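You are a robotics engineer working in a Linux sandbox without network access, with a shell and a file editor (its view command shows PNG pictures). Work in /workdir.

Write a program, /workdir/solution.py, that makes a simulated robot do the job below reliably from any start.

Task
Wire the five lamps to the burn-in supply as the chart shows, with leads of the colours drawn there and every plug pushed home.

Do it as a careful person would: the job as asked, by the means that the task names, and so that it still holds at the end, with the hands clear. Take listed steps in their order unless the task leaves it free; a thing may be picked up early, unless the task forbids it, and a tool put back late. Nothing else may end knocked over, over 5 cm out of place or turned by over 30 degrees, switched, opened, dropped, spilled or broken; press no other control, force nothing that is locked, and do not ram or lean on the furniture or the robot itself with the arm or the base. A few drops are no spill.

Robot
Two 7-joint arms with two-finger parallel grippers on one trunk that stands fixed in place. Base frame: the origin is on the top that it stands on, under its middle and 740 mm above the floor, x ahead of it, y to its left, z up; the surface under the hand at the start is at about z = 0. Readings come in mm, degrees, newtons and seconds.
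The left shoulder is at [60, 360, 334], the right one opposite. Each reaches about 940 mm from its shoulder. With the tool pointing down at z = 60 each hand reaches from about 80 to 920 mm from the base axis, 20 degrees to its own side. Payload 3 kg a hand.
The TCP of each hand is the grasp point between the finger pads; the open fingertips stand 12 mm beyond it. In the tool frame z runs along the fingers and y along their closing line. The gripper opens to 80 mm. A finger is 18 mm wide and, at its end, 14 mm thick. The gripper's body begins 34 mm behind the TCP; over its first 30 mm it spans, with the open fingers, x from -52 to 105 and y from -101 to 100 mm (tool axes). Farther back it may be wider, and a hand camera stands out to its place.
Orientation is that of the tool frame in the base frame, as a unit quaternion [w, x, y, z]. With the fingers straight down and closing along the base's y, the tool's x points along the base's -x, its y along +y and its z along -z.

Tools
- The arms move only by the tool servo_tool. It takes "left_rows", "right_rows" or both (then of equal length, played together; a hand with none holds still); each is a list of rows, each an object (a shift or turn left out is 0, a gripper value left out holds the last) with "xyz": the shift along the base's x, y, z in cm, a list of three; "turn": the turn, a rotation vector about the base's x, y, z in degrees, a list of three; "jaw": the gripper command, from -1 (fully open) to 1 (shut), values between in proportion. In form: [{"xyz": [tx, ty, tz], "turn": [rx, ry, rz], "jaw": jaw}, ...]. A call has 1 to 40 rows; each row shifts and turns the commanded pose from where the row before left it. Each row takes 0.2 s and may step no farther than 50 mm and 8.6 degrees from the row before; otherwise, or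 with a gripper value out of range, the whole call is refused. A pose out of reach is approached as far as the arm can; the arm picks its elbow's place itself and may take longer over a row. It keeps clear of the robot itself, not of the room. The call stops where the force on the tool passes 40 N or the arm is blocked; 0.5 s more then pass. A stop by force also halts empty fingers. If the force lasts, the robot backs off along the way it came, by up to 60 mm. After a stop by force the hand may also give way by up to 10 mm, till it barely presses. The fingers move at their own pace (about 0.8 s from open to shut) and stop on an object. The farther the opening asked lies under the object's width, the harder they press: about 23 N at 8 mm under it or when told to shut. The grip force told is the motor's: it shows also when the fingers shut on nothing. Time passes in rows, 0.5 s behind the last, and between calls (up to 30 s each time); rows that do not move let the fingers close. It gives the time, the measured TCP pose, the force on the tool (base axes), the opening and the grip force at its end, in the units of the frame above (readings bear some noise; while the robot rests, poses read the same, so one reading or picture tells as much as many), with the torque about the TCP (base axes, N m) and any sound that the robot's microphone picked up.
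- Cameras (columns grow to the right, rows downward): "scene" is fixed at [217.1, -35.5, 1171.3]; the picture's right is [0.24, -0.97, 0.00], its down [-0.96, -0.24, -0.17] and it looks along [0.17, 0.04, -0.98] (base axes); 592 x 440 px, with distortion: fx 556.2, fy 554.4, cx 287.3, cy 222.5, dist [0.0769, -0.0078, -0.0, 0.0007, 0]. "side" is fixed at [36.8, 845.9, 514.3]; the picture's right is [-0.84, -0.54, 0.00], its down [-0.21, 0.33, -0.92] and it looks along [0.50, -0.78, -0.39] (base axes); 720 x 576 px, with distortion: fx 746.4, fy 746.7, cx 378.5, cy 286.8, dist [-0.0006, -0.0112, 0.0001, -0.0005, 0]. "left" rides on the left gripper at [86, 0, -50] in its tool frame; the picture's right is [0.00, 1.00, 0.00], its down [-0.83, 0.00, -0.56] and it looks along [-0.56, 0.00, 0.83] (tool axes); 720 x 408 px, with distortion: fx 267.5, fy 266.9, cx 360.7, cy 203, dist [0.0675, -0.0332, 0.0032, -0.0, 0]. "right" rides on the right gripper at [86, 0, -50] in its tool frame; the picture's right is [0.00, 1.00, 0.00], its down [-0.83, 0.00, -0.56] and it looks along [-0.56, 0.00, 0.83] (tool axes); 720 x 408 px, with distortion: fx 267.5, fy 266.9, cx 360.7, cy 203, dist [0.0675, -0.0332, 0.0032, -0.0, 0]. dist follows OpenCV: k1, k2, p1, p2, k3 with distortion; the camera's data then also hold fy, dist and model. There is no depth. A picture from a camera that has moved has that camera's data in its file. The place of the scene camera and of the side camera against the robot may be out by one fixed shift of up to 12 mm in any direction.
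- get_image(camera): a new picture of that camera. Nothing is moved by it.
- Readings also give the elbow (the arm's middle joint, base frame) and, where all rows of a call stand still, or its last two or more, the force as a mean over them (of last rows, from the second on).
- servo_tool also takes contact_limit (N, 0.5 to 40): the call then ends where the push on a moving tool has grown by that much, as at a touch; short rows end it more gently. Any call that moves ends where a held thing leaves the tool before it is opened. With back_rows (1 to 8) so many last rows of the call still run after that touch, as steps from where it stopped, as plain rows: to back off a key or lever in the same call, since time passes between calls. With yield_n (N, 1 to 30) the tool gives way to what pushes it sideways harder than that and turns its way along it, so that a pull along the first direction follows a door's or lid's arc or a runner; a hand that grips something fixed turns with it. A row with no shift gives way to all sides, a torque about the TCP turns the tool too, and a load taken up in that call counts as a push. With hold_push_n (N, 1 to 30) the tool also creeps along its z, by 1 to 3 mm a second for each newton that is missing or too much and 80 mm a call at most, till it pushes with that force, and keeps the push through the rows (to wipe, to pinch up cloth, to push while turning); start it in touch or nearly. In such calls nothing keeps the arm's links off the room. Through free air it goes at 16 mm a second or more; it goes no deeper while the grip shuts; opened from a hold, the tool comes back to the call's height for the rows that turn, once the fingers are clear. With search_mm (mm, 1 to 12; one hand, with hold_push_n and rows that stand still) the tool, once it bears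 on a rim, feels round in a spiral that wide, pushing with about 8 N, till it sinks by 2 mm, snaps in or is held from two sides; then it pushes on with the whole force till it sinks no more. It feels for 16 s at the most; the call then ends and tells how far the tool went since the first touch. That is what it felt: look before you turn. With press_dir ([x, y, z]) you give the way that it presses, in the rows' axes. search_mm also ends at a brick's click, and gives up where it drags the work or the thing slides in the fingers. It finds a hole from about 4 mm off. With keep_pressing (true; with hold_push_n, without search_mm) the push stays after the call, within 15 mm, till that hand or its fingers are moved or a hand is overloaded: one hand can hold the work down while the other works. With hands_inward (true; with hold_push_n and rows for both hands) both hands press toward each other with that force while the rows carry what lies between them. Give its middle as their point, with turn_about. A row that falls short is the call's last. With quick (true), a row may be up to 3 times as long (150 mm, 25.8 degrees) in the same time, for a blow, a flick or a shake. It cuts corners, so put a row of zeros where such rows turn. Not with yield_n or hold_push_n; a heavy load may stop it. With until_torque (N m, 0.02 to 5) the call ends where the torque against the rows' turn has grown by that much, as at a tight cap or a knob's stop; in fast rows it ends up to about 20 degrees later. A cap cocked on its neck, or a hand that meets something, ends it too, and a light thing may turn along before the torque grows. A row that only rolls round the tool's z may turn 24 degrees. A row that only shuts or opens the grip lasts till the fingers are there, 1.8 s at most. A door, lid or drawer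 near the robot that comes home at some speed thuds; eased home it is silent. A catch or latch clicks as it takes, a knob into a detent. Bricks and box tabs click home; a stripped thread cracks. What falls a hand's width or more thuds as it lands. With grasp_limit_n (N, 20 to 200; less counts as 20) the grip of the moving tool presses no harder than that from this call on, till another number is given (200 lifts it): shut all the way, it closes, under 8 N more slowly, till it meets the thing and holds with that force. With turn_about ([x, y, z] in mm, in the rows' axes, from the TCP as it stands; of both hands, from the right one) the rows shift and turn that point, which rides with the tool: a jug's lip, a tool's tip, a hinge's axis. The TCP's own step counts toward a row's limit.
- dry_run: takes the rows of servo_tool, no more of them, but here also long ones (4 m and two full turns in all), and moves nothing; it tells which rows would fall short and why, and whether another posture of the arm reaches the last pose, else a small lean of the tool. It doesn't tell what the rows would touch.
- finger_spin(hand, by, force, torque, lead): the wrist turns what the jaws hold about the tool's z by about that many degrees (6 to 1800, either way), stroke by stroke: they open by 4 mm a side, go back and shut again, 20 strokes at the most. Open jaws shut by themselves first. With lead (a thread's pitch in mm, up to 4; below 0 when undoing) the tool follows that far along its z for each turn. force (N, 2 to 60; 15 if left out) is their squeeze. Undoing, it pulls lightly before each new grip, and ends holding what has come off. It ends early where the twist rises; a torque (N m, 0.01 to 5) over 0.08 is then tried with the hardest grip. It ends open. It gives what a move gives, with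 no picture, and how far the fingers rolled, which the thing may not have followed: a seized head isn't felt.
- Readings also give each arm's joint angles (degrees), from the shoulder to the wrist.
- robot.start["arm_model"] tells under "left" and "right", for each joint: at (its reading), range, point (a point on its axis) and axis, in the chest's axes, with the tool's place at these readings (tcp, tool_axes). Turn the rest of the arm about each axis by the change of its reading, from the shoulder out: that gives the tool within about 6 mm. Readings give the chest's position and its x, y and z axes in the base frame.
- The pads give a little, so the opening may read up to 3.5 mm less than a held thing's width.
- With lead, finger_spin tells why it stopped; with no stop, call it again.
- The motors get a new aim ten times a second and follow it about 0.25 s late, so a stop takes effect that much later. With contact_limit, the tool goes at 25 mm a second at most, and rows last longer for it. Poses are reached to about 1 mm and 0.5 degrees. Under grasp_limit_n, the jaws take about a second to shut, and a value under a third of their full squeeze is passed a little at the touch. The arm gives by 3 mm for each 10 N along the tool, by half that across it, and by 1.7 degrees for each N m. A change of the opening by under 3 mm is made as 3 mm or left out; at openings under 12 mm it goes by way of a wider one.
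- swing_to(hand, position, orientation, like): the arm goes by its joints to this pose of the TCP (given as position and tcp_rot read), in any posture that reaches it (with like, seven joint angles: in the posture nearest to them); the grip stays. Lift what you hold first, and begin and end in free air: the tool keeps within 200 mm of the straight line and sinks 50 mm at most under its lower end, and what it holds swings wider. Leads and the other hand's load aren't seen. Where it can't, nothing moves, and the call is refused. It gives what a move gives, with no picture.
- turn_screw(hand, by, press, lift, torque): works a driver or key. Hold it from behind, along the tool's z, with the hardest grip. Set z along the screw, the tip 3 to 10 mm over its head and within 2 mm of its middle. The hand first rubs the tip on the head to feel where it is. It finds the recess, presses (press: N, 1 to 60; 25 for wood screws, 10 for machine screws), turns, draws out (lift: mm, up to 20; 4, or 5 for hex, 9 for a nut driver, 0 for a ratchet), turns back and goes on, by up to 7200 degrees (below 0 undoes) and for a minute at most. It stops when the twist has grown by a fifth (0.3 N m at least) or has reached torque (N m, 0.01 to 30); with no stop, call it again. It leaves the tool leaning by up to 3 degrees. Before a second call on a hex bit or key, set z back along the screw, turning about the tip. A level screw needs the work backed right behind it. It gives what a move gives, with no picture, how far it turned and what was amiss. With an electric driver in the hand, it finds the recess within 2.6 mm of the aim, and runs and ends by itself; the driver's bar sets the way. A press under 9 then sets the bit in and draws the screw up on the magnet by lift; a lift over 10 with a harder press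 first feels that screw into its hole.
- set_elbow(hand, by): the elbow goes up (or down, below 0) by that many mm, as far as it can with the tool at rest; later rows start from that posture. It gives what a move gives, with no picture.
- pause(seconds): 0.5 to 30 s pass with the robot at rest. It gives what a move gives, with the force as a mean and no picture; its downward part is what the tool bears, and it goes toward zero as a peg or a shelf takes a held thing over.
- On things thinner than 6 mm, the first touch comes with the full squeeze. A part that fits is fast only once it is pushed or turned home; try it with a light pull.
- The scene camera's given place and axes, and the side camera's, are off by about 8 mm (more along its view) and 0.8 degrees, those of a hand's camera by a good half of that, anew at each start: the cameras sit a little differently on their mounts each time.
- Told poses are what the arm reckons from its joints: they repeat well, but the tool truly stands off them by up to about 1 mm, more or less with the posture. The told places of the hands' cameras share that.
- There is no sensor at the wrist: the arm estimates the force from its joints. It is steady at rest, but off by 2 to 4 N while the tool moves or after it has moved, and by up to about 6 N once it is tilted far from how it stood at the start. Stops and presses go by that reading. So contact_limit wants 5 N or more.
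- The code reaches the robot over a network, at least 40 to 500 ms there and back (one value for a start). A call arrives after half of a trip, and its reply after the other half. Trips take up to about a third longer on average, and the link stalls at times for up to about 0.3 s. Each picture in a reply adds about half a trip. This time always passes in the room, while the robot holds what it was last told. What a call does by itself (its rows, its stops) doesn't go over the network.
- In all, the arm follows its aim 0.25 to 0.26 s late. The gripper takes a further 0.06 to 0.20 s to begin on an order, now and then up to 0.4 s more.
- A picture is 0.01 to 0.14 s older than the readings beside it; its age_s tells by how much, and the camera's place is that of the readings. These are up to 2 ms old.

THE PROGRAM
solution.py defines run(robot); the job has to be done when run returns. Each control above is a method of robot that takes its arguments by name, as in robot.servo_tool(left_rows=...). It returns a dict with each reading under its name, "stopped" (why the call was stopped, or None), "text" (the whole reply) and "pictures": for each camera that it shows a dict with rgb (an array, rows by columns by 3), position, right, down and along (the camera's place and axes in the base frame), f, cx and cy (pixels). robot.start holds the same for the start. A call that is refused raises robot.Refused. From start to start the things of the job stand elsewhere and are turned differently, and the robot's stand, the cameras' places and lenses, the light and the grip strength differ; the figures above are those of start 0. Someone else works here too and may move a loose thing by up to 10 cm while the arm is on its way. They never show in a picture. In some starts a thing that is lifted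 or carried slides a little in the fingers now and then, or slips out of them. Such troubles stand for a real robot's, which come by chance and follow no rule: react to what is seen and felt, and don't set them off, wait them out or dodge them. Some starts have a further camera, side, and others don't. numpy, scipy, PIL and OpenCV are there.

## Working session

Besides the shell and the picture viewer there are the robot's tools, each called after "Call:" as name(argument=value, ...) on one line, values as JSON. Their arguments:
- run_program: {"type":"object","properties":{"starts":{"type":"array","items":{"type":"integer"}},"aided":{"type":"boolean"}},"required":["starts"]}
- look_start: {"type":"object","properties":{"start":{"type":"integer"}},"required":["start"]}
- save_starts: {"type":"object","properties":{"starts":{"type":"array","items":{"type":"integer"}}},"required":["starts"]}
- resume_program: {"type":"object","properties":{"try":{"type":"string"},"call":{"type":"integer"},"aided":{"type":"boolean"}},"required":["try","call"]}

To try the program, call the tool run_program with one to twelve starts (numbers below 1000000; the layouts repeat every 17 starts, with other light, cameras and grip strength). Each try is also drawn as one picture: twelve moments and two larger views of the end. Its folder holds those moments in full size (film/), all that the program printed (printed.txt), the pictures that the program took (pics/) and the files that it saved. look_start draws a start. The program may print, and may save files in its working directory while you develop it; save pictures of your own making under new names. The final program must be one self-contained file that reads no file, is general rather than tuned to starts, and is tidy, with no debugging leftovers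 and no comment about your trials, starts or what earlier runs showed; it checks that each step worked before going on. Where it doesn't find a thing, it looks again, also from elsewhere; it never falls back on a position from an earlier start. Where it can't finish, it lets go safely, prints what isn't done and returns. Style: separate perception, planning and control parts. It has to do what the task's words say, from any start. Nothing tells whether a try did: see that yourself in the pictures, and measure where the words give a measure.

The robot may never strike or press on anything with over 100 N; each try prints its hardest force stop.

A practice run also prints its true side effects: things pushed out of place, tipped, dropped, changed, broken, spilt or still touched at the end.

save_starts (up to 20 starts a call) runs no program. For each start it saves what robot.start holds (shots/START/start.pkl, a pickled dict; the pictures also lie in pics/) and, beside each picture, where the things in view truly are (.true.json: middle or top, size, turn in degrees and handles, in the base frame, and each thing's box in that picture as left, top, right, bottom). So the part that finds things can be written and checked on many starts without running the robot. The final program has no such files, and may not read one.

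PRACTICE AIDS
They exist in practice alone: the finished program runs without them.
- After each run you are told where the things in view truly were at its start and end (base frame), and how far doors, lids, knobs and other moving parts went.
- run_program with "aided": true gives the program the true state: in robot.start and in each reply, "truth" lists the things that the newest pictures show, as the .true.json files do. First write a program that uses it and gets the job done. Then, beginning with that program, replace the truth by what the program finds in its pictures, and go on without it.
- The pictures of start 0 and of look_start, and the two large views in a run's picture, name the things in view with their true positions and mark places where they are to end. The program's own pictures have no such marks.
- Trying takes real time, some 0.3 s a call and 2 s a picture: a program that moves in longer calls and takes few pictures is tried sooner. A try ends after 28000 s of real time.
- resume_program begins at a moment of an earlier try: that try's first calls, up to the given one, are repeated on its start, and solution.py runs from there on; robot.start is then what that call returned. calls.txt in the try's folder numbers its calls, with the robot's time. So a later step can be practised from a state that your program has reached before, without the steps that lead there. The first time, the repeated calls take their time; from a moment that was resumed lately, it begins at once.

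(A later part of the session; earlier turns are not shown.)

```bash
cd /workdir; cat src/20_plan.py | head -c 29500
```

```text
class Hold(namedtuple("Hold", "colour hand pose opening cost place yaw plug ahead", defaults=(0.0,))):
    """A hand's hold on what lies at a place, along a yaw: a plug, or a cable with the nearer plug so far ahead."""


Task = namedtuple("Task", "cost hold way connects spot", defaults=(False, None))
VARIANTS = sorted((abs(aside) / 20 + abs(skew) / 15, aside, skew)
                  for aside in (0, 8, -8, 16, -16, 25, -25) for skew in (0, 12, -12, 24, -24))


def lattice(xs, ys, zs):
    return np.array([[x, y, z] for x in xs for y in ys for z in zs], float)


HAND_POINTS = np.vstack([
    lattice(np.linspace(-30, 30, 5), np.linspace(-101, 101, 17), (-34,)),
    lattice((-30, 30), np.linspace(-101, 101, 7), (-70, -135)),
    lattice((-52,), np.linspace(-40, 40, 9), (-36, -70, -110)),
    lattice((55, 80, 105), (-18, 18), (-34, -70)),
    [70 * heading(yaw) - z * UP for yaw in range(0, 360, 45) for z in (170, 250)]])


def hand_clearance(poses, solids, opening=GRASP_OPENING):
    """For each pose, how far the hand stays from the solids."""
    half = opening / 2
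    shape = np.vstack([HAND_POINTS, lattice((-9, 9), (-half - 14, -half, half, half + 14), (11, -8)),
                       lattice((-11, 11), (-half - 26, half + 26), (-22,))])
    points = np.array([shape @ pose.axes.T + pose.xyz for pose in poses]).reshape(-1, len(shape), 3)
    return np.min([solid.clearance(points).min(axis=1) for solid in solids], axis=0)


def from_shoulder(hand, pose):
    """Range, bearing and height of the wrist from the shoulder."""
    offset = pose.xyz - WRIST * pose.axes[:, 2] - SHOULDER * [1, SIDE[hand], 1]
    return np.hypot(*offset[:2]), bearing(offset), offset[2]


def wound(hand, pose):
    """The same pose, with its yaw counted the way round that this wrist can turn."""
    azimuth = from_shoulder(hand, pose)[1]
    return pose._replace(yaw=azimuth + SIDE[hand] * (wrap(SIDE[hand] * (pose.yaw - azimuth) + 45) - 45))


def reach_margin(hand, pose):
    """Roughly by how many mm a pose, and the way down to it, lie within the arm's range."""
    distance, azimuth, height = from_shoulder(hand, pose)
    twist = SIDE[hand] * (wound(hand, pose).yaw - azimuth)
    folded = np.hypot(max(distance - 88, 0), max(height, 0)) - 192
    stretched = 700 - np.hypot(distance - 88, max(abs(height), 150))
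    across = np.interp(distance, [450, 650], [85, 72]) + SIDE[hand] * azimuth
    return min(folded, distance - 200, stretched, 2 * (twist + 200), 2 * (105 - twist), 8 * across, 4 * (95 - abs(azimuth)))


def aloof(hand, pose, berth):
    """The pose, pushed away from the other arm's shoulder if it lies nearer to it than the berth."""
    away = (pose.xyz - SHOULDER * [1, -SIDE[hand], 1]) * [1, 1, 0]
    return pose.shifted(away * (berth / np.linalg.norm(away) - 1)) if np.linalg.norm(away) < berth else pose


def arc(hand, start, goal):
    """Poses from start to goal that go round the shoulders and not across them."""
    shoulder = SHOULDER * [1, SIDE[hand], 0]
    first, last = (np.array([np.hypot(*(pose.xyz - shoulder)[:2]), bearing(pose.xyz - shoulder), pose.xyz[2],
                             pose.yaw, pose.pitch]) for pose in (start, goal))
    count = int(max(np.linalg.norm(goal.xyz - start.xyz) / 110, abs(goal.yaw - start.yaw) / 31)) + 1
    between = [Pose(shoulder + distance * heading(azimuth) + z * UP, yaw, pitch)
               for distance, azimuth, z, yaw, pitch in np.linspace(first, last, count + 1)[1:-1]]
    return [aloof(hand, pose, LOW_BERTH) for pose in between] + [goal]


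def ascent(hand, pose, height):
    """Poses that rise from a pose to a height, bearing away from the other arm's shoulder near the top."""
    clear, z = aloof(hand, pose, HIGH_BERTH), pose.xyz[2]
    if clear is pose or height <= OVER_LAMPS:
        return [pose.at_height(height)]
    return [pose.at_height(max(OVER_LAMPS, z)), clear.at_height(max(OVER_LAMPS + 60, z)), clear.at_height(height)]


def hoist(hand, pose, height):
    """Poses that lift a whole lead to a height, and on till others that hang on it fall off."""
    rise = ascent(hand, pose, height)
    inward = -heading(from_shoulder(hand, rise[-1])[1])
    tops = [rise[-1].shifted(HOIST * UP + shift * inward) for shift in range(0, 201, 20)]
    return rise + [top for top in tops if reach_margin(hand, top) > 20][:1]


def retraced(way, place):
    """The poses of a way that come before a place on it, the last one first."""
    gaps = [np.linalg.norm(line(start.xyz, goal.xyz) - place, axis=1).min() for start, goal in zip(way, way[1:])]
    return way[int(np.argmin(gaps or [0]))::-1]


def crowding(pose, opening, marks):
    """How many marks lie where the fingers would come down and close."""
    local = Frame(*pose.xyz[:2], pose.yaw).local(marks)
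    return int(((np.abs(local[:, 0]) < 13) & (np.abs(local[:, 1]) < opening / 2 + 16)).sum())


def grasp_pose(xyz, yaw):
    return Pose(np.r_[(xyz - GRASP_BEHIND * heading(yaw))[:2], GRASP_HEIGHT], yaw)


def pinch_pose(xyz, yaw, pitch):
    """The pose in which the fingers' lowest edge stands just over the table at a place."""
    tip = np.array([-8.0 * np.sign(pitch), 0.0, 12.0])
    return Pose(np.r_[xyz[:2], 1.0] - Pose(xyz, yaw, pitch).axes @ tip, yaw, pitch)


def outline(plug):
    along = line(plug.xyz - PLUG_BACK * heading(plug.yaw), plug.xyz + 20 * heading(plug.yaw), 3.0)
    return np.vstack([along + side * heading(plug.yaw + 90) for side in (-5, 5)])


def bend_side(scene, plug):
    """1 where the lead bends round to the plug's left, -1 where to its right."""
    local = Frame(*plug.xyz[:2], plug.yaw).local(scene.cable_of(plug))
    steps = np.diff(local[:, :2], axis=0)
    if len(steps) < 40:
        return np.sign(np.median(Frame(*plug.xyz[:2], plug.yaw).local(scene.marks[plug.colour])[:, 1]))
    return -np.sign(np.sum(wrap(np.diff([bearing(step) for step in steps]))[20:45]))


class Planner:
    """Chooses what to take hold of and where to put it."""

    def __init__(self, supplies, chart, wiring):
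        self.supplies, self.wiring = supplies, wiring
        self.supply = supplies["left"]
        self.fixed = supply_solids(self.supply) + [chart_solid(chart)] + ROBOT_SOLIDS
        self.in_socket = {(colour, row): Solid(self.supply.world(self.socket(colour, row) + box((-42, -9, -9), (0, 9, 9))))
                          for colour in COLOURS for row in SOCKETS}
        self.plugged = []
        self.failures = []
        self.used_spots = []
        self.on_top = None
        self.stuck = []

    def socket(self, colour, row):
        return SOCKETS[row][self.wiring[colour][row]]

    def solids(self):
        return self.fixed + [self.in_socket[end] for end in self.plugged]

    def next_row(self, colour):
        return "lamp" if (colour, "supply") in self.plugged else "supply"

    def undone(self):
        return [colour for colour in COLOURS if any((colour, row) not in self.plugged for row in SOCKETS)]

    def blockers(self, colour):
        """The other leads whose supply sockets are still empty and lie under this one's finished loop."""
        first, last = sorted(self.wiring[colour].values())
        return [lead for lead in COLOURS if lead != colour and (lead, "supply") not in self.plugged
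                and first <= self.wiring[lead]["supply"] <= last]

    def waits(self, colour):
        """0 if a lead could be wired straight through, 1 if it would wait for others that can, else 2."""
        filled, blockers = {colour}, self.blockers(colour)
        for _ in COLOURS:
            filled |= {lead for lead in COLOURS if filled.issuperset(self.blockers(lead))}
        return bool(blockers) + (not filled.issuperset(blockers))

    def begun(self):
        return [colour for colour in self.undone() if self.anchor(colour) is not None]

    def awaited(self):
        """The leads that those which are begun have to wait for, directly or not."""
        leads = set(self.begun())
        for _ in COLOURS:
            leads |= {lead for colour in leads for lead in self.blockers(colour)}
        return [colour for colour in COLOURS if colour in leads and colour not in self.begun()]

    def wanted(self, any_lead=False):
        """The leads to choose from now.

        A lamp's cable would hang in the way of the supply sockets under it, so these are filled first.
        Apart from that, a lead that is begun is finished before others are.
        """
        ready = [colour for colour in self.begun() if self.next_row(colour) == "supply" or not self.blockers(colour)]
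        free = [colour for colour in self.undone() if colour not in self.begun()]
        stuck = [colour for colour in self.undone() if colour in self.stuck]
        return stuck or ready or (free if any_lead else self.awaited() or free)

    def delay(self, scene, colour):
        """The cost of doing this lead before the others. Leads that lie waiting get tangled, so few should."""
        if colour in self.begun():
            return -6.0 * (colour == self.on_top)
        x, y, _ = self.supply.local(scene.marks[colour]).T
        in_the_way = np.sum((x > -170) & (x < 0) & (np.abs(y) < 215)) > 60
        crossed = scene.touches(colour, [lead for lead in self.undone() if lead != colour], 6.0)
        aside = bool(self.begun()) and colour not in self.awaited()
        return self.waits(colour) * (1.5 + 3 * bool(self.begun()) + 1.5 * crossed) + 5 * aside - 6 * in_the_way - 4 * (colour == self.on_top)

    def to_unplug(self, scene):
        """The end to pull out where no lead can be taken, or None: the last one laid over them, then their own."""
        leads = self.wanted()
        ends = [(colour, row) for colour, row in reversed(self.plugged)
                if (row == "lamp" or (colour, "lamp") not in self.plugged) and (colour in leads or scene.touches(colour, leads, 25.0))]
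        holds = {end: self.seated_hold(*end) for end in ends}
        return min(ends, key=lambda end: (self.bad_luck(holds[end].hand, holds[end].place), end[0] not in self.stuck), default=None)

    def anchor(self, colour):
        """Where the cable leaves the lead's plugged end, or None."""
        for row in SOCKETS:
            if (colour, row) in self.plugged:
                return self.supply.world(self.socket(colour, row) - [PLUG_FRONT + PLUG_END, 0, 0])
        return None

    def seat(self, hand, colour, back=0.0, up=0.0, row=None):
        """The hand's pose with a plug of the lead home, the next one if no row is given; or so far back and up."""
        offset = [-PLUG_FRONT - GRASP_BEHIND - back, 0, GRASP_HEIGHT - PLUG_RADIUS + up]
        supply = self.supplies[hand]
        return Pose(supply.world(self.socket(colour, row or self.next_row(colour)) + offset), supply.yaw)

    def seated_hold(self, colour, row):
        """A hold on a plug that is in its socket."""
        hand = max(HANDS, key=lambda hand: reach_margin(hand, self.seat(hand, colour, STAND_OFF, row=row)))
        pose = self.seat(hand, colour, back=4.0, row=row)
        return Hold(colour, hand, pose, GRASP_OPENING, 0.0, pose.xyz, pose.yaw, Plug(colour, pose.xyz, pose.yaw, 1.0))

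    def hands_for(self, colour):
        return [hand for hand in HANDS if reach_margin(hand, self.seat(hand, colour, STAND_OFF)) > 0]

    def lookouts(self, hand, front, wide):
        """Poses from which a hand surveys its side of the table, each with the corners of the patch that it maps."""
        (x, y, _), side = self.supply.origin, SIDE[hand]
        stops = [(pose_at(x - 60, y, 380, 0, 25), (60, y - 420), (x + 60, y + 420))] if front else []
        stops.append((pose_at(x + 50, y + 350 * side, 380, -90 * side, 20),
                      (100, y + 390 * side - 240), (730, y + 390 * side + 240)))
        if wide:
            stops.append((pose_at(x + 260, y + 250 * side, 380, 0, 25), (x, y + 250 * side - 300), (780, y + 250 * side + 300)))
            stops.append((pose_at(x + 50, y + 560 * side, 380, -90 * side, 25),
                          (60, y + 570 * side - 160), (730, y + 570 * side + 160)))
        return stops

    def bad_luck(self, hand, place):
        """How often a hold near this place has failed."""
        return sum((1.0 if hand == hold.hand else 0.5) for hold in self.failures
                   if np.linalg.norm((hold.place - place)[:2]) < 15)

    def times_laid(self, colour, spot):
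        """How often this lead has been laid near a spot before."""
        return sum(lead == colour and np.linalg.norm(spot - old) < 100 for lead, old in self.used_spots)

    def ease(self, poses, hands, opening=GRASP_OPENING):
        """For each pose, by roughly how many mm the best of the hands can take it."""
        reach = [max(reach_margin(hand, pose) for hand in hands) for pose in poses]
        return np.minimum(reach, hand_clearance(poses, self.solids(), opening) - CLEARANCE)

    def hold_at(self, scene, colour, hand, square, place, plug=None, exact=False):
        """The best hold on what lies at a place, or None. Where the square pose has no room, wide-open fingers
        come down askew or off to a side, and turn it or draw it along as they shut."""
        solids, best = self.solids(), None
        if reach_margin(hand, square) < -30 or hand_clearance([square], solids)[0] < -35:
            return None
        bodies = np.vstack([NOWHERE] + [outline(other) for other in scene.plugs if other is not plug])
        own = scene.marks[colour]
        marks = np.vstack([scene.others(colour), own[np.abs(Frame(*place[:2], square.yaw).local(own)[:, 1]) > 12]])
        for cost, aside, skew in VARIANTS:
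            if best and best.cost < cost or exact and cost > 1.25:
                break
            pose = wound(hand, square._replace(yaw=square.yaw + skew).shifted(aside * heading(square.yaw + skew + 90)))
            opening = min(GRASP_OPENING + 2 * abs(aside) + abs(skew) / 3, 79)
            reach = reach_margin(hand, pose)
            if reach < 0 or crowding(pose, opening, bodies):
                continue
            room = hand_clearance([pose], solids, opening)[0] - CLEARANCE
            if room > 0:
                clutter = crowding(pose, opening, marks)
                cost += (min(clutter / 5, 3) if plug else clutter / 3) + max(0, 1 - reach / 50) + max(0, 0.5 - room / 20)
                if not best or cost < best.cost:
                    best = Hold(colour, hand, pose, opening, cost, place, square.yaw, plug)
        return best and best._replace(cost=best.cost + 3 * self.bad_luck(hand, place))

    def grasp(self, scene, plug, hand, exact):
        """The best hold on a plug, or None. One that is to push the plug home has to be exact."""
        hold = self.hold_at(scene, plug.colour, hand, grasp_pose(plug.xyz, plug.yaw), plug.xyz, plug, exact)
        return hold and hold._replace(cost=hold.cost + 4 * (1 - plug.score))

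    def pinch(self, scene, colour, hand, near, yaw, pitch):
        """The best hold on a lead's cable where it passes nearest to a place, or None."""
        piece = scene.piece(colour, near)
        if not piece:
            return None
        middle, along, blur = piece
        hold = self.hold_at(scene, colour, hand, pinch_pose(middle, yaw + wrap(2 * (along - yaw)) / 2, pitch), middle)
        return hold and hold._replace(cost=hold.cost + 1 + abs(pitch) / 25 + 4 * max(0, blur - 0.15))

    def grasps(self, scene, colour):
        """Holds on a lead's loose plugs that the same hand can then push home, the best first."""
        free, holds = self.anchor(colour) is None, []
        for plug in scene.plugs_of(colour)[:2 if free else 1]:
            against_bend = free and bend_side(scene, plug) * self.socket(colour, "supply")[1] < 0
            options = [self.grasp(scene, plug, hand, True) for hand in self.hands_for(colour)]
            holds += [hold._replace(cost=hold.cost + 0.5 * against_bend) for hold in options if hold]
        return sorted(holds, key=lambda hold: hold.cost)

    def free_lane(self, lane):
        """Whether a lead can lie along these points: on the open table and clear of what stands on it."""
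        points = lane * [1, 1, 0] + PLUG_RADIUS * UP
        return OPEN_TABLE.clearance(points).max() < 0 and min(solid.clearance(points).min() for solid in self.fixed) > 20

    def hanging_pose(self, spot):
        """The hand's pose that hangs a lead's free plug over a spot."""
        return Pose(np.r_[spot[:2] + HANG_BEHIND * heading(self.supply.yaw)[:2], HANG_HEIGHT], self.supply.yaw)

    def parking(self, scene, hold):
        """Spots on which to lay the free plug of a lead whose other one goes to the supply; with costs, the best first.

        The cable is laid nearly taut, as a slack one curls up and draws the plug back.
        """
        socket = self.socket(hold.colour, "supply") * [0, 1, 0] + PLUG_RADIUS * UP
        tail, front = self.supply.world(socket + [[-38, 0, 0], [-120, 0, 0]])
        marks, side = cKDTree(scene.others(hold.colour)), bend_side(scene, hold.plug)
        plugs = cKDTree(np.array([plug.xyz for plug in scene.plugs if plug.colour != hold.colour]).reshape(-1, 3))
        loose = scene.tree(colour for colour in self.undone() if colour != hold.colour)
        loops = scene.tree(colour for colour in COLOURS if colour not in self.undone())
        blockers, ranked = [self.socket(lead, "supply")[1] - socket[1] for lead in self.blockers(hold.colour)], []
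        for angle, length in product(np.arange(60.0, 301.0, 5.0), (340.0, 290.0, 240.0)):
            spot = tail + length * heading(self.supply.yaw + angle)
            lane, way = line(spot, front), heading(bearing(spot - front))
            if reach_margin(hold.hand, self.hanging_pose(spot)) < 0 or not self.free_lane(lane):
                continue
            landings = [grasp_pose(spot - short * way - 12 * self.supply.axes[:, 0], bearing(way)) for short in (15, 45, 80)]
            ease = np.minimum(self.ease(landings, HANDS), 40)
            room = np.minimum(marks.query([pose.xyz for pose in landings])[0], 60)
            natural, used = side * np.sin(np.radians(angle)) > 0, self.times_laid(hold.colour, spot)
            covers, tangles = loose.query(lane)[0].min() < 15, np.sum(loops.query(lane)[0] < 30)
            passes = sum(offset * np.sin(np.radians(angle)) > 0 for offset in blockers)
            worth = (2 * ease.mean() + room.mean() + min(plugs.query(lane)[0].min(), 50) + 10 * natural + 0.5 * length
                     - 60 * used - (180 if blockers else 15) * covers - 6 * tangles - 30 * passes)
            ranked.append((max(0, 340 - worth) / 60 - worth / 1000, spot))
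        return sorted(ranked, key=lambda pair: pair[0])

    def round_supply(self, hand, start, goal):
        """Poses from start to goal that lead a hanging lead past the supply's front and not over it."""
        ends, poses = self.supply.local([start.xyz, goal.xyz]), []
        for y in np.array([-1.0, 1.0]) * np.sign(ends[1, 1] - ends[0, 1]) * SUPPLY_BERTH[1]:
            part = (y - ends[0, 1]) / (ends[1, 1] - ends[0, 1] or np.inf)
            x, _, z = ends[0] + part * (ends[1] - ends[0])
            if 0 < part < 1 and x > SUPPLY_BERTH[0]:
                corner = self.supply.world([SUPPLY_BERTH[0], y, min(z, HANG_HEIGHT)])
                poses.append(Pose(corner, start.yaw + part * (goal.yaw - start.yaw), start.pitch))
        stops = [start, *(pose for pose in poses if reach_margin(hand, pose) > 0), goal]
        return [pose for leg in zip(stops, stops[1:]) for pose in arc(hand, *leg)]

    def carry_way(self, hold, spot):
        """Poses that bring a held plug over its socket, laying the other one on the spot, if any, on the way."""
        hand, over = hold.hand, self.seat(hold.hand, hold.colour, STAND_OFF, 60)
        if spot is None:
            top = hold.pose.at_height(130)
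            return [top, *self.round_supply(hand, top, over)]
        rise, hanging = hoist(hand, hold.pose, HANG_HEIGHT), self.hanging_pose(spot)
        down = hanging.at_height(HANG_HEIGHT - 80)
        return [*rise, *self.round_supply(hand, rise[-1], hanging), down, *arc(hand, down, over)]

    def connections(self, scene, colour, worst):
        """Tasks that take a plug of this lead to its socket, the best first."""
        tasks = []
        for hold in self.grasps(scene, colour):
            spots = (self.parking(scene, hold)[:4] or [(4.0, None)]) if self.anchor(colour) is None else [(0.0, None)]
            for cost, spot in spots if hold.cost < worst else []:
                way = self.carry_way(hold, spot)
                if hand_clearance(way, self.fixed).min() > 0:
                    tasks.append(Task(hold.cost + cost, hold, [*way, self.seat(hold.hand, colour, STAND_OFF)], True, spot))
        return sorted(tasks, key=lambda task: task.cost)

    def handles(self, scene, colour):
        """Holds by which a lead can be laid elsewhere: on a loose plug, or on the cable near one."""
        free = self.anchor(colour) is None
        holds = [self.grasp(scene, plug, hand, False) for plug in scene.plugs_of(colour)[:2 if free else 1] for hand in HANDS]
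        for piece in filter(None, (scene.piece(colour, place) for place in thinned(scene.marks[colour], 16.0))):
            middle, yaw, _ = piece
            length, yaw = min((scene.length_to_plug(colour, middle, way), way) for way in (yaw, yaw + 180))
            doubt = length > CABLE_LENGTH * 0.6
            if length < 45 or length > 160 and not free:
                continue
            for hand, sign, pitch in product(HANDS, (1, -1), PINCH_PITCHES):
                hold = self.pinch(scene, colour, hand, middle, yaw + 90 - 90 * sign, pitch)
                if hold:
                    holds.append(hold._replace(ahead=sign * (60.0 if doubt else length),
                                               cost=hold.cost + (3 if doubt else length / 100)))
        return sorted(filter(None, holds), key=lambda hold: hold.cost)

    def landings(self, scene, colour):
        """Poses in which a loose plug of this lead would lie well to be grasped, each with its worth."""
        anchor = self.anchor(colour)
        if anchor is None:
            poses = [pose_at(x, y, PLUG_RADIUS, yaw) for x in range(200, 551, 50)
                     for y in range(-600, 601, 50) for yaw in range(-180, 180, 30)]
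            roots = [pose.xyz - 300 * heading(pose.yaw) for pose in poses]
        else:
            tail = anchor * [1, 1, 0] + PLUG_RADIUS * UP
            front = self.supply.world([-120, self.supply.local(tail)[1], PLUG_RADIUS])
            spots = [tail + length * heading(self.supply.yaw + angle)
                     for angle in range(60, 301, 10) for length in (320, 280, 240)]
            poses, roots = [Pose(spot, bearing(spot - front)) for spot in spots], [front] * len(spots)
        ease = self.ease([grasp_pose(pose.xyz, pose.yaw) for pose in poses], self.hands_for(colour))
        marks = cKDTree(scene.others(colour))
        plugs = cKDTree(np.array([plug.xyz for plug in scene.plugs if plug.colour != colour]).reshape(-1, 3))
        found = []
        for pose, root, margin in zip(poses, roots, ease):
            lane = line(pose.xyz, root)
            if margin > 0 and scene.seen(pose.xyz[None])[0] and self.free_lane(lane):
                gaps = marks.query(lane)[0]
                found.append((2 * min(margin, 40) + 1.5 * min(gaps[0], 50) + min(plugs.query(lane)[0].min(), 40)
                              - 2 * (gaps < 15).sum() - 40 * self.times_laid(colour, pose.xyz)
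                              + 0.3 * min(0, 480 - np.abs(lane[:, 1]).max()), pose))
        return found

    def laying_way(self, hold, start, landing):
        """Poses that lift a hold and lay the lead out so that its nearer plug comes down at the landing; or none."""
        hand, slack, way = hold.hand, abs(hold.ahead), heading(landing.yaw)
        place = landing.xyz - max(slack - CABLE_RECOIL, 0) * way
        goal = wound(hand, Pose(np.r_[place[:2], hold.pose.xyz[2] + 1], landing.yaw + 180 * (hold.ahead < 0), hold.pose.pitch))
        dangling = goal.shifted(0.9 * max(slack - 60, 0) * way + max(slack, 40) * UP)
        anchor = self.anchor(hold.colour)
        if anchor is None:
            height = max(HANG_HEIGHT - slack, dangling.xyz[2])
            over = dangling.shifted(-0.8 * (height - dangling.xyz[2]) * way).at_height(height)
        else:
            over = dangling.at_height(max(dangling.xyz[2], TOW_HEIGHT))
        if min(reach_margin(hand, pose) for pose in (over, dangling, goal)) < 10:
            return []
        rise = (hoist if anchor is None else ascent)(hand, start, over.xyz[2])
        poses = [*rise, *self.round_supply(hand, rise[-1], over), *arc(hand, over, dangling), goal]
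        if anchor is not None:
            tether = max(CABLE_LENGTH - slack - 20, np.linalg.norm(start.xyz - anchor) + 15)
            if max(np.linalg.norm(pose.xyz - anchor) for pose in poses) > tether:
                return []
        return poses if hand_clearance(poses[1:], self.solids()).min() > 0 else []

    def layings(self, hold, start, landings):
        """Landings with the ways to them, the best first."""
        def worth(entry):
            value, pose = entry
            twist = wound(hold.hand, pose._replace(yaw=pose.yaw + 180 * (hold.ahead < 0))).yaw - start.yaw
            return value - 0.05 * np.linalg.norm(pose.xyz - start.xyz) - 0.15 * abs(twist)

        for entry in sorted(landings, key=worth, reverse=True):
            way = self.laying_way(hold, start, entry[1])
            if way:
                yield worth(entry), entry[1], way

    def moves(self, scene, colour, worst):
        """Tasks that lay this lead out afresh, the best first."""
        holds = [hold for hold in self.handles(scene, colour) if hold.cost < worst + 1]
        landings = self.landings(scene, colour) if holds else []
        for first in range(0, min(len(holds), 48), 12):
            options = [(25 * hold.cost - worth, Task(hold.cost + MOVING_COST, hold, way))
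                       for hold in holds[first:first + 12]
                       for worth, _, way in islice(self.layings(hold, hold.pose, landings), 2)]
            yield from (task for _, task in sorted(options, key=lambda option: option[0]))

    def tasks(self, scene, leads, worst):
        """What can be done with these leads now, the most promising first."""
        def ranked(colour):
            delay = self.delay(scene, colour)
            for task in chain(self.connections(scene, colour, worst), self.moves(scene, colour, worst)):
                yield task._replace(cost=task.cost + delay)

        return merge(*map(ranked, leads), key=lambda task: task.cost)
```

```bash
cd /workdir; cat src/10_view.py src/11_supply.py src/12_chart.py src/13_leads.py src/14_scene.py
```

```text
class View:
    """A picture with its camera."""

    def __init__(self, picture, mount=np.zeros(6)):
        self.picture = picture
        self.rgb = picture["rgb"]
        told = np.array([picture["right"], picture["down"], picture["along"]], float).T
        self.position = np.asarray(picture["position"], float) + told @ mount[:3]
        self.axes = told @ Rotation.from_rotvec(mount[3:], degrees=True).as_matrix()
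        self.focal = np.array([picture["f"], picture.get("fy", picture["f"])], float)
        self.centre = np.array([picture["cx"], picture["cy"]], float)
        self.dist = np.asarray(picture.get("dist", np.zeros(5)), float)
        self.finger_row = self.project(picture["position"] + told @ FINGERTIP_FROM_CAMERA)[1] - 4

    def project(self, points):
        """Pixels of base-frame points; far outside the picture for points out of view."""
        seen = (np.asarray(points, float) - self.position) @ self.axes
        depth = np.maximum(seen[..., 2], 1e-3)
        x, y = seen[..., 0] / depth, seen[..., 1] / depth
        k1, k2, p1, p2, k3 = self.dist
        r2 = np.minimum(x * x + y * y, 3.0)
        gain = 1 + r2 * (k1 + r2 * (k2 + r2 * k3))
        bent = np.stack([x * gain + 2 * p1 * x * y + p2 * (r2 + 2 * x * x),
                         y * gain + p1 * (r2 + 2 * y * y) + 2 * p2 * x * y], -1)
        bent = np.where((r2 < 3.0)[..., None], bent, 10.0)
        return bent * self.focal + self.centre

    def rays(self, pixels):
        matrix = np.array([[self.focal[0], 0, self.centre[0]], [0, self.focal[1], self.centre[1]], [0, 0, 1]])
        flat = cv2.undistortPointsIter(np.asarray(pixels, float).reshape(-1, 1, 2), matrix, self.dist,
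                                       None, None, (3, 40, 1e-8)).reshape(-1, 2)
        rays = np.c_[flat, np.ones(len(flat))] @ self.axes.T
        return rays / np.linalg.norm(rays, axis=1, keepdims=True)

    def shows(self, points, border=3):
        pixels = self.project(points)
        size = np.array(self.rgb.shape[1::-1])
        return np.all((pixels > border) & (pixels < size - 1 - border), axis=-1)

    def sample(self, points, image=None):
        """Values of the picture, or of an image like it, at a 2-D array of points."""
        image = self.rgb.astype(np.float32) if image is None else image
        pixels = self.project(points).astype(np.float32)
        return cv2.remap(image, pixels[..., 0], pixels[..., 1], cv2.INTER_LINEAR)


def grid(origin, u_axis, v_axis, u_values, v_values):
    """Points of a plane; rows run along u, columns along v."""
    return (np.asarray(origin, float) + np.asarray(u_values)[:, None, None] * u_axis
            + np.asarray(v_values)[None, :, None] * v_axis)


def ring_match(image, step, radius, band):
    """Correlation at each pixel with a disc's rim, bright inside."""
    half = int(np.ceil((radius + band) / step))
    r = np.hypot(*np.mgrid[-half:half + 1, -half:half + 1]) * step
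    ring = (np.abs(r - radius) <= band).astype(np.float32)
    ring /= ring.sum()
    shape = np.clip((radius - r) / (0.5 * band) + 0.5, 0, 1)
    shape = (shape - (shape * ring).sum())
    kernel = (shape * ring / np.sqrt((shape ** 2 * ring).sum())).astype(np.float32)
    mean = cv2.filter2D(image, -1, ring)
    spread = np.sqrt(np.maximum(cv2.filter2D(image * image, -1, ring) - mean * mean, 0) + 9.0)
    return cv2.filter2D(image, -1, kernel) / spread


def find_row(view, height, pitch, matcher):
    """The frame of the best row of five marks at that height, and its score."""
    step = 2.0
    xs, ys = np.arange(200.0, 950.0, step), np.arange(-700.0, 700.0, step)
    match = matcher(view.sample(grid([0, 0, height], heading(0), heading(90), xs, ys)), step)
    best = (None, 0.0)
    for yaw in np.arange(-45.0, 45.1, 1.0):
        moved = [cv2.warpAffine(match, np.array([[1, 0, -d[1]], [0, 1, -d[0]]]), match.shape[::-1])
                 for d in np.arange(-2, 3)[:, None] * pitch * heading(yaw + 90) / step]
        score = 0.7 * np.mean(moved, axis=0) + 0.3 * np.min(moved, axis=0)
        i, j = np.unravel_index(score.argmax(), score.shape)
        if score[i, j] > best[1]:
            best = (Frame(xs[i], ys[j], yaw), score[i, j])
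    return best


def find_supply(view):
    """The supply's rough frame from its row of five lenses, or None."""
    def lenses(rgb, step):
        return ring_match(np.ascontiguousarray(rgb[..., 2]), step, LENS_RADIUS + 2, 9.0)

    row, score = find_row(view, LENS_Z, SOCKET_PITCH, lenses)
    return Frame(*row.world([-LENS_X, 0, 0])[:2], row.yaw) if score > 0.5 else None


def find_socket(view, supply, socket, reach):
    """Where on its face a socket shows, within reach of where it is expected; or None."""
    place = supply.world(socket)
    sight = place - view.position
    if not view.shows(place, 12) or sight @ supply.axes[:, 0] < 0.45 * np.linalg.norm(sight):
        return None
    step, rim = 0.33, 30
    span = np.arange(-int(reach / step) - rim, int(reach / step) + rim + 1) * step
    points = grid(place, supply.axes[:, 1], UP, span, span)
    red = np.ascontiguousarray(view.sample(points)[..., 0])
    match = -ring_match(red, step, SOCKET_RADIUS, 2.4)[rim:-rim, rim:-rim]
    i, j = np.unravel_index(match.argmax(), match.shape)
    if match[i, j] < 0.85 or min(i, j) == 0 or max(i, j) == len(match) - 1:
        return None
    di, dj = ((a - c) / (2 * (a - 2 * b + c)) for a, b, c in (match[i - 1:i + 2, j], match[i, j - 1:j + 2]))
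    return points[i + rim, j + rim] + step * (di * supply.axes[:, 1] + dj * UP)


def calibrate(pictures, supply):
    """Fit one hand camera's mount and the supply's frame to the sockets in its pictures."""
    sockets = np.vstack(list(SOCKETS.values()))
    guess = np.r_[np.zeros(6), supply.origin[:2], supply.yaw]
    for reach in (20.0, 6.0, 3.0):
        mount, supply = guess[:6], Frame(*guess[6:])
        sightings = []
        for picture in pictures:
            view = View(picture, mount)
            found = [(socket, find_socket(view, supply, socket, reach)) for socket in sockets]
            found = [(socket, view.project(place)) for socket, place in found if place is not None]
            if len(found) >= 2:
                sightings.append((picture, *map(np.array, zip(*found))))
        if len(sightings) < 3:
            return None

        def misses(values):
            frame = Frame(*values[6:])
            errors = [(View(picture, values[:6]).project(frame.world(points)) - pixels).ravel()
                      for picture, points, pixels in sightings]
            return np.concatenate(errors + [values[:3] / 20, values[3:6] / 2])

        fit = least_squares(misses, guess, loss="soft_l1", f_scale=0.5)
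        guess = fit.x
    errors = np.abs(fit.fun[:-6])
    if len(errors) < 30 or np.median(errors) > 0.8:
        return None
    return guess[:6], Frame(*guess[6:])


def amber(rgb):
    """How much like the chart's lamp tiles each colour is."""
    r, g, b = np.moveaxis(rgb, -1, 0)
    return np.clip(np.minimum(r - b, 2.5 * (g - b)) / (r + g + b + 30), 0.0, 0.4)


def find_chart(view):
    """The chart's frame, at the foot of its middle column, from its row of lamp tiles; or None."""
    def tiles(rgb, step):
        likeness = amber(rgb)
        return cv2.GaussianBlur(likeness, None, 12 / step) - cv2.GaussianBlur(likeness, None, 35 / step)

    middle = on_chart(0.0, CHART_TILES)
    row, _ = find_row(view, middle[2], CHART_PITCH, tiles)
    if row is None:
        return None
    along, up = np.meshgrid(np.arange(-175.0, 176.0, 2.0), np.arange(-34.0, 35.0, 2.0))
    off_column = np.abs(along - CHART_PITCH * np.clip(np.round(along / CHART_PITCH), -2, 2))
    reach = np.maximum(off_column, np.abs(up))
    likeness = cv2.GaussianBlur(amber(view.rgb.astype(np.float32)), None, 1.5)
    points = on_chart(along, up + CHART_TILES)

    def misfit(values):
        seen = view.sample(Frame(*values).world(points), likeness)
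        return seen[reach > 26].mean() - seen[(reach > 15) & (reach < 24)].mean()

    guess = np.r_[row.world(-middle)[:2], row.yaw]
    fit = minimize(misfit, guess, method="Nelder-Mead",
                   options={"initial_simplex": guess + np.vstack([np.zeros(3), np.diag([8, 8, 3])]), "xatol": 0.1})
    return Frame(*fit.x) if fit.fun < -0.1 else None


def nearest_hue(ratio):
    """The index in COLOURS of the hue of colours given as ratios to their background."""
    hue = np.degrees(np.arctan2(ratio[..., 2] - ratio[..., 1], ratio[..., 0] - ratio[..., 1]))
    return np.abs(wrap(hue[..., None] - HUES)).argmin(axis=-1)


def read_chart(view, chart):
    """For each lead colour, the index of its socket in each row; None unless all ten ends read well."""
    wiring = {colour: {} for colour in COLOURS}
    for row, height in CHART_STUBS.items():
        for index in range(5):
            along, up = np.meshgrid(CHART_PITCH * (2 - index) + np.arange(-16.0, 17.0), height + np.arange(-6.0, 7.0))
            points = chart.world(on_chart(along, up))
            across = np.median(view.sample(points), axis=0)
            ratio = across / np.maximum(np.percentile(across, 75, axis=0), 1)
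            ink = ratio[np.convolve(ratio.min(axis=1), np.ones(3), "valid").argmin() + 1]
            if not view.shows(points).all() or ink.min() > 0.6:
                return None
            grey = np.ptp(ink) < 0.18 * (1 - ink.min())
            wiring["black" if grey else COLOURS[nearest_hue(ink)]][row] = index
    return wiring if all(len(ends) == 2 for ends in wiring.values()) else None


Plug = namedtuple("Plug", "colour xyz yaw score")


def plug_template(sight):
    """Points round a plug, in the level plane of its axis, and weights: positive on its outline's inside."""
    along, across = np.meshgrid(np.arange(-35.5, 26.0), np.arange(-15.5, 16.0))
    points = np.stack([along, across, 0 * along], -1).reshape(-1, 3)
    ray = points[:, None] + np.linspace(-7, 7, 15)[:, None] * sight / sight[2]
    x, r = ray[..., 0], np.hypot(ray[..., 1], ray[..., 2])
    body = np.maximum(r - PLUG_RADIUS, np.maximum(x - PLUG_FRONT, -PLUG_BACK - x))
    tail = np.maximum(r - np.interp(x, [-PLUG_END - 1, -PLUG_END, -PLUG_BACK], [2.0, 2.7, 4.2]), x)
    outside = np.minimum(body, tail).min(axis=1)
    weights = np.clip(-outside, -1, 1)[outside < 4]
    return points[outside < 4], weights / weights[weights > 0].sum()


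class TableMap:
    """What one picture shows of the leads, as a top-down map with a layer for each colour."""

    def __init__(self, view, low, high, step, solids, height=PLUG_RADIUS):
        self.eye, self.low, self.step = view.position, np.asarray(low[:2], float), step
        self.points = grid([0, 0, height], heading(0), heading(90),
                           np.arange(low[0], high[0], step), np.arange(low[1], high[1], step))
        self.seen = view.shows(self.points) & (view.project(self.points)[..., 1] < view.finger_row)
        for solid in solids:
            self.seen[self.seen] = ~solid.hides(view.position, self.points[self.seen], 3.0)
        rgb = view.sample(self.points)
        ratio = rgb / np.maximum(np.median(rgb[self.seen], axis=0), 1) if self.seen.any() else np.ones_like(rgb)
        ratio = cv2.GaussianBlur(ratio, None, 0.6)
        saturation = np.ptp(ratio, axis=-1) / (ratio.mean(axis=-1) + 0.1)
        hue = nearest_hue(ratio)
        self.layers = {colour: np.clip(1.2 * saturation / level - 0.7, 0, 1) * (hue == index) * self.seen
                       for index, (colour, level) in enumerate(zip(COLOURS, EDGE_SATURATIONS))}
        light = ratio.max(axis=-1)
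        disc = cv2.getStructuringElement(cv2.MORPH_ELLIPSE, (2 * int(15 / step) + 1,) * 2)
        around = cv2.dilate(np.minimum(light, 1.1) * self.seen, disc)
        around = cv2.erode(np.where(self.seen, around, 9).astype(np.float32), disc)
        shade, plain = light / np.maximum(around, 0.15), np.clip(1 - 2 * sum(self.layers.values()), 0, 1) * self.seen
        self.layers["black"] = np.clip((0.72 - shade) / 0.32, 0, 1) * plain
        self.shadowless = {**self.layers, "black": np.clip((0.56 - shade) / 0.2, 0, 1) * plain}
        self.soft = {colour: cv2.GaussianBlur(layer, None, 1.5 / step) for colour, layer in self.layers.items()}
        self.thick = {colour: cv2.GaussianBlur(layer, None, 4.0 / step) for colour, layer in self.layers.items()}

    def values(self, image, points):
        cells = (np.asarray(points)[..., :2] - self.low) / self.step
        return map_coordinates(image, np.moveaxis(cells, -1, 0), order=1)

    def marks(self, colour):
        """The places that show this colour."""
        return self.points[self.layers[colour] > (0.65 if colour == "black" else 0.3)]

    def plugs(self, colour):
        """The plugs of this colour."""
        thick, found = self.thick[colour].copy(), []
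        for _ in range(6):
            if thick.max() < 0.6:
                break
            place = self.points[np.unravel_index(thick.argmax(), thick.shape)]
            plug = self.fit_plug(colour, place)
            thick[np.linalg.norm(self.points - place, axis=-1) < 12] = 0
            if plug.score > 0.66 and all(np.linalg.norm(plug.xyz - other.xyz) > 10 for other in found):
                found.append(plug)
                thick[np.linalg.norm(self.points - plug.xyz, axis=-1) < 22] = 0
        return found

    def fit_plug(self, colour, place):
        def misfit(values, template):
            return -self.values(self.shadowless[colour], Frame(*values).world(template[0])) @ template[1]

        starts = [np.r_[(place + shift * heading(yaw))[:2], yaw] for yaw in range(-180, 180, 15) for shift in (-7, 0, 7)]
        best, fits = min(starts, key=lambda values: misfit(values, PLUG_FROM_ABOVE)), []
        for guess in (best, best + [0, 0, 180]):
            template = plug_template((place - self.eye) @ turn("z", guess[2]))
            simplex = guess + np.vstack([np.zeros(3), np.diag([3, 3, 6])])
            fits.append(minimize(misfit, guess, args=(template,), method="Nelder-Mead",
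                                 options={"initial_simplex": simplex, "xatol": 0.1, "fatol": 1e-3}))
        fit = min(fits, key=lambda fit: fit.fun)
        return Plug(colour, np.r_[fit.x[:2], place[2]], wrap(fit.x[2]), -fit.fun)


PLUG_FROM_ABOVE = plug_template(UP)


def seat_cover(view, supply, row, index, colour):
    """How fully a socket's place is covered by a plug of this colour, seen from above."""
    socket = SOCKETS[row][index]
    middle = supply.world([-40, 0, 0])
    table = TableMap(view, middle - [160, 220, 0], middle + [160, 220, 0], 1.0, [], socket[2])
    body = supply.world(grid(socket, -heading(0), heading(90), np.arange(6.0, 25.0), np.arange(-4.0, 5.0)))
    return float(table.values(table.layers[colour], body).mean())


class Scene:
    """The loose plugs and the cables that some maps show together."""

    def __init__(self, maps, supply):
        self.maps, self.plugs = maps, []
        for plug in sorted((plug for table in maps for colour in COLOURS for plug in table.plugs(colour)),
                           key=lambda plug: -plug.score):
            if all(other.colour != plug.colour or np.linalg.norm(other.xyz - plug.xyz) > 12 for other in self.plugs):
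                self.plugs.append(plug)
        self.marks = {colour: thinned(np.vstack([table.marks(colour) for table in maps])) for colour in COLOURS}
        coloured = cKDTree(np.vstack([self.marks[colour] for colour in COLOURS[:-1]]))
        x, y, _ = supply.local(self.marks["black"]).T
        power_cord = (x > 165) & (y > -450) & (y < 150)
        self.marks["black"] = self.marks["black"][~power_cord & (coloured.query(self.marks["black"])[0] > SHADOW_WIDTH)]

    def plugs_of(self, colour):
        return [plug for plug in self.plugs if plug.colour == colour][:2]

    def others(self, colour):
        """The marks of all leads but this one."""
        return np.vstack([self.marks[other] for other in COLOURS if other != colour])

    def tree(self, colours):
        """The marks of some leads, ready for asking how far off they lie."""
        return cKDTree(np.vstack([NOWHERE] + [self.marks[colour] for colour in colours]))

    def touches(self, colour, others, gap):
        """Whether a lead comes within a gap of some others."""
        return bool(np.sum(self.tree(others).query(self.marks[colour])[0] < gap) > 3)

    def seen(self, points):
        return np.max([table.values(table.seen.astype(np.float32), points) for table in self.maps], axis=0) > 0.5

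    def strength(self, colour, points):
        return np.max([table.values(table.soft[colour], points) for table in self.maps], axis=0)

    def trace(self, colour, start, yaw):
        """Points along a cable, TRACE_STEP apart, followed straight on through crossings."""
        bends, ahead = np.arange(-36.0, 37.0, 4.0), np.arange(2.0, 25.0, 2.0)
        weights = np.exp(-ahead / 12) / np.exp(-ahead / 12).sum()
        path = [np.asarray(start, float)]
        while len(path) < CABLE_LENGTH / TRACE_STEP:
            ways = np.array([heading(yaw + bend) for bend in bends])
            support = self.strength(colour, path[-1] + ways[:, None] * ahead[:, None]) @ weights
            best = (support * (1 - (bends / 70) ** 2)).argmax()
            if support[best] < 0.1:
                break
            yaw += bends[best]
            path.append(path[-1] + TRACE_STEP * ways[best])

    def cable_of(self, plug):
        return self.trace(plug.colour, plug.xyz - PLUG_END * heading(plug.yaw), plug.yaw + 180)

    def piece(self, colour, near):
        """The middle and bearing of the cable where it passes a place, and how unlike a line it is there; or None."""
        marks = self.marks[colour]
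        gaps = np.linalg.norm((marks - near)[:, :2], axis=1)
        if not len(marks) or gaps.min() > 25:
            return None
        piece = marks[np.linalg.norm(marks - marks[gaps.argmin()], axis=1) < 12]
        if len(piece) < 8:
            return None
        spread, axes = np.linalg.eigh(np.cov(piece[:, :2].T))
        return piece.mean(axis=0), bearing(axes[:, 1]), spread[0] / spread[1]

    def length_to_plug(self, colour, start, yaw):
        """How far it is along a cable to the middle of a plug; infinite where none shows."""
        path = self.trace(colour, start, yaw)
        thick = np.max([table.values(table.thick[colour], path) for table in self.maps], axis=0) > 0.74
        return thick.argmax() * TRACE_STEP + PLUG_RADIUS if thick.any() else np.inf


def thinned(points, cell=2.0):
    return points[np.unique(np.round(points[:, :2] / cell), axis=0, return_index=True)[1]]


def line(start, end, pitch=12.0):
    return np.linspace(start, end, int(np.linalg.norm(end - start) / pitch) + 2)
```

```bash
cd /workdir; cat src/30_arms.py; cat dev/build.sh dev/debug.py dev/x_slip.py dev/lq.sh; ls; ls dev
```

```text
class Arms:
    """Moves the hands, keeps their commanded poses and takes their pictures."""

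    def __init__(self, robot):
        self.robot = robot
        self.state = robot.start
        self.mounts = {hand: np.zeros(6) for hand in HANDS}
        self.aim, self.aim_axes = {}, {}
        self.heard = Counter()
        for hand in HANDS:
            self.adopt(hand)

    def position(self, hand):
        return np.array(self.state[hand + "_position"], float)

    def axes(self, hand):
        w, x, y, z = self.state[hand + "_tcp_rot"]
        return Rotation.from_quat([x, y, z, w]).as_matrix()

    def opening(self, hand):
        return self.state[hand + "_gripper_width"]

    def force(self, hand):
        return np.linalg.norm(self.state[hand + "_contact_force"])

    def adopt(self, hand):
        """Take the measured pose as the commanded one."""
        axes = self.axes(hand)
        yaw, pitch, _ = Rotation.from_matrix(axes @ FINGERS_DOWN).as_euler("ZYX", degrees=True)
        self.aim[hand] = wound(hand, Pose(self.position(hand), yaw, pitch))
        self.aim_axes[hand] = axes

    def note(self, reply):
        self.state = reply
        for report in reply["text"].splitlines():
            if report.startswith("heard"):
                self.heard.update(re.findall("snap|pop", report))

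    def steps(self, hand, poses, stride, spin):
        """Rows through the poses, each with the pose at which it ends."""
        start, axes, steps = self.aim[hand], self.aim_axes[hand], []
        for goal in poses:
            shift = np.asarray(goal.xyz, float) - start.xyz
            yaw, pitch = goal.yaw - start.yaw, goal.pitch - start.pitch
            count = int(np.ceil(max(np.linalg.norm(shift) / stride, np.hypot(yaw, pitch) / spin, 1e-6)))
            for part in np.arange(1, count + 1) / count:
                pose = Pose(start.xyz + part * shift, start.yaw + part * yaw, start.pitch + part * pitch)
                rotation = Rotation.from_matrix(pose.axes @ axes.T).as_rotvec(degrees=True)
                rows = int(np.linalg.norm(rotation) / (spin + 0.5)) + 1
                steps += [({"xyz": (shift / count / rows / 10).tolist(), "turn": (rotation / rows).tolist()}, pose)] * rows
                axes = pose.axes
            start = goal
        return steps

    def can(self, hand, *poses):
        """Whether the arm could go through the poses from where it is."""
        steps = self.steps(hand, poses, 150.0, 32.0)[:40]
        try:
            return "fall short" not in self.robot.dry_run(**{hand + "_rows": [row for row, _ in steps]})["text"]
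        except self.robot.Refused:
            return True

    def move(self, hand, *poses, opening=None, stride=40.0, spin=8.0, rest=1, **options):
        """Go through the poses. Tells whether the hand got there without being stopped."""
        steps = self.steps(hand, poses, stride, spin)
        steps += [({"xyz": [0, 0, 0]}, poses[-1] if poses else self.aim[hand])] * rest
        jaw = {} if opening is None else {"jaw": 1 - opening / 40.0}
        for first in range(0, len(steps), 40):
            batch = steps[first:first + 40]
            self.note(self.robot.servo_tool(**{hand + "_rows": [{**row, **jaw} for row, _ in batch]}, **options))
            goal = batch[-1][1]
            if self.state["stopped"] or any(words in self.state["text"] for words in ("out of reach", "is now the measured")):
                self.adopt(hand)
                return False
            self.aim[hand], self.aim_axes[hand] = goal, goal.axes
        if np.linalg.norm(self.position(hand) - self.aim[hand].xyz) > 3 and self.force(hand) < 5:
            self.adopt(hand)
        return True

    def shut(self, hand):
        """Shut the fingers, in small steps at a plug's width so that they don't strike one that cannot give way."""
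        widths = [width for width in (21.0, 17.5, 14.0) if width < self.opening(hand) - 3] + [0.0] * 4
        self.note(self.robot.servo_tool(**{hand + "_rows": [{"jaw": 1 - width / 40.0} for width in widths]}))
        if self.state["stopped"]:
            self.adopt(hand)

    def press(self, hand, direction, force, *poses, **options):
        """Push with a force along a direction, while going through the poses."""
        self.move(hand, *poses, hold_push_n=force, press_dir=direction.tolist(), **options)
        self.adopt(hand)

    def way_to(self, hand, goal):
        """Poses that lead up, over everything on the table and down to a goal."""
        start, goal = self.aim[hand], wound(hand, goal)
        up, down = (ascent(hand, pose, max(pose.xyz[2], TRAVEL_HEIGHT)) for pose in (start, goal))
        return [*up, *arc(hand, up[-1], down[-1]), *down[-2::-1], goal]

    def travel(self, hand, goal, opening=None):
        """Take an empty hand to a pose; from a fresh posture if it falls short."""
        self.park(other(hand))
        if self.move(hand, *self.way_to(hand, goal), opening=opening):
            return True
        self.park(hand)
        return self.move(hand, *self.way_to(hand, goal), opening=opening)

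    def park(self, hand):
        """Swing an arm out to its own side, elbow up."""
        side = SIDE[hand]
        place = Pose(np.array([170.0, 770.0 * side, 560.0]), 30.0 * side)
        if np.linalg.norm(self.aim[hand].xyz - place.xyz) < 10:
            return
        if self.aim[hand].xyz[2] < TRAVEL_HEIGHT + 10:
            self.move(hand, *ascent(hand, self.aim[hand], TRAVEL_HEIGHT + 20))
        x, y, z, w = Rotation.from_matrix(place.axes).as_quat()
        try:
            self.note(self.robot.swing_to(hand=hand, position=place.xyz.tolist(), orientation=[w, x, y, z],
                                          like=[-75, -25, 0, 110, 0, 95, -45]))
            self.adopt(hand)
        except self.robot.Refused:
            self.move(hand, *self.way_to(hand, place))

    def raise_elbow(self, hand):
        with suppress(self.robot.Refused):
            self.note(self.robot.set_elbow(hand=hand, by=300))

    def look(self, hand):
        picture = self.robot.get_image(camera=hand)["pictures"][hand]
        return View(picture, self.mounts[hand])


#!/bin/bash
# build.sh [extra files...]
cd /workdir; cat src/*.py "$@" > solution.py; python3 -c "import ast;ast.parse(open('/workdir/solution.py').read())"; cat src/*.py > dev/lib.py

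# ---------------- development hooks ----------------
import pickle as _pickle, time as _time, traceback as _tb
_LOG = []
import builtins as _b
_F = []
def print(*a, **k):
    if not _F: _F.append(open('log.txt', 'w'))
    _b.print(*a, file=_F[0], flush=True)
    if a and not str(a[0]).startswith(' '): _b.print(*a)
class _Spy:
    def __init__(s, robot):
        s._r = robot; s.start = robot.start; s.Refused = robot.Refused; s.n = 0; s.last = robot.start
    def __getattr__(s, name):
        f = getattr(s._r, name)
        def call(**kw):
            s.n += 1
            try:
                r = f(**kw)
            except s.Refused as e:
                print(f'  #{s.n} {name} REFUSED {e}'); raise
            if name == 'get_image':
                cam = kw['camera']; p = dict(r['pictures'][cam])
                p['png'] = cv2.imencode('.png', p.pop('rgb'))[1]
                _LOG.append(dict(n=s.n, cam=cam, pic=p, truth=r.get('truth'), state={k: v for k, v in s.last.items() if k.startswith(('left', 'right'))}, tag=_TAG[0], by='/'.join(f.name for f in _tb.extract_stack()[-5:-2])))
                print(f'  #{s.n} image {cam} shot{len(_LOG)-1}')
            elif name == 'dry_run':
                print(f'  #{s.n} dry', r['text'][:170].replace('\n', ' | '))
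            else:
                s.last = r
                if r['stopped'] and r['stopped'] not in _SEEN: _SEEN.add(r['stopped']); print('  STOPPED', repr(r['stopped']))
                h = kw.get('hand') or ('left' if 'left_rows' in kw else 'right')
                ex = [l for l in r['text'].split('\n') if not l.startswith(('left_', 'right_', 'chest', 'clock', 'truth', 'left joints', 'right joints'))]
                print(f"  #{s.n} {name[:5]} {h[0]} t={r['clock']:.0f} p={r[h+'_position']} F={r[h+'_contact_force']} w={r[h+'_gripper_width']} j={[round(j) for j in r[h+'_joint angles']]}", *ex)
            return r
        return call
_TAG = [""]; _SEEN = set()
np.set_printoptions(precision=1, suppress=True, legacy="1.25")
_run = run
def run(robot):
    t = _time.time()
    try:
        _run(_Spy(robot))
    finally:
        _pickle.dump(_LOG, open('shots.pkl', 'wb'))
        print('real time', round(_time.time() - t), 'cpu', round(_time.process_time()))


# ---- test hook: lets the held thing fall at random places ----
_plain_move = Arms.move
_RNG = []
def _slippy(self, hand, *poses, **options):
    if not _RNG: _RNG.append(np.random.default_rng(int(abs(self.robot.start["left_position"][0] * 10) + self.robot.start["pictures"]["left"]["rgb"].sum() % 1000))); _RNG.append(0)
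    rng = _RNG[0]
    if options.get("contact_limit") == SNAG_FORCE and _RNG[1] < 3 and rng.random() < 0.16:
        steps = self.steps(hand, poses, 40.0, 8.0); k = rng.integers(len(steps)); _RNG[1] += 1
        if not _plain_move(self, hand, *[pose for _, pose in steps[:k + 1]], **options): return False
        print("SLIP", np.round(self.position(hand)), self.opening(hand))
        _plain_move(self, hand, opening=30, rest=5); _plain_move(self, hand, opening=0, rest=4)
        self.state = {**self.state, "stopped": "a held thing left the tool"}
        return False
    return _plain_move(self, hand, *poses, **options)
Arms.move = _slippy
#!/bin/bash
/workdir/dev/lg.sh $1 ${2:-150} | grep -v "^ close '" | grep -v 'set_e\|heard: snap\|pushed again\|p=\[[^]]*, 1[0-9]\.[0-9]\] .*changed by\|^ #.* dry ' | sed -E 's/ j=\[[^]]*\]//; s/stopped in row [0-9]+ \([a-z ]*\): //; s/\(\[/[/g; s/\]\)/]/g' | awk '/^ (connect|tow)|^UNPLUG/{n++} {print}'
dev
pics
runs
shots
solution.py
src
start0
v
base.py
build.sh
cal.pkl
cam.py
debug.py
ed.py
ends.py
kin.py
lg.sh
lib.py
lq.sh
maps.py
mkres.py
mm.py
mont.py
replay.py
shots.py
src_rev2
src_rev3
src_rev5
src_rev6
src_rev7
src_rev8
src_rev9a
t1.py
t10.py
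t11.py
t12.py
t13.py
t14.py
t15.py
t16.py
t17.py
t18.py
t19.py
t2.py
t20.py
t21.pkl
t21.py
t22.py
t23.pkl
t23.py
t3.py
t30.py
t31.py
t32.py
t33.py
t34.py
t35.py
t4.py
t40.py
t41.py
t42.py
t43.py
t5.py
t6.py
t7.py
t8.py
t9.py
x_collect.py
x_confirm.py
x_exp.py
x_go.py
x_hook.py
x_lift.py
x_reach.py
x_rock.py
x_slip.py
x_state.py
x_t.py
x_tow.py
```

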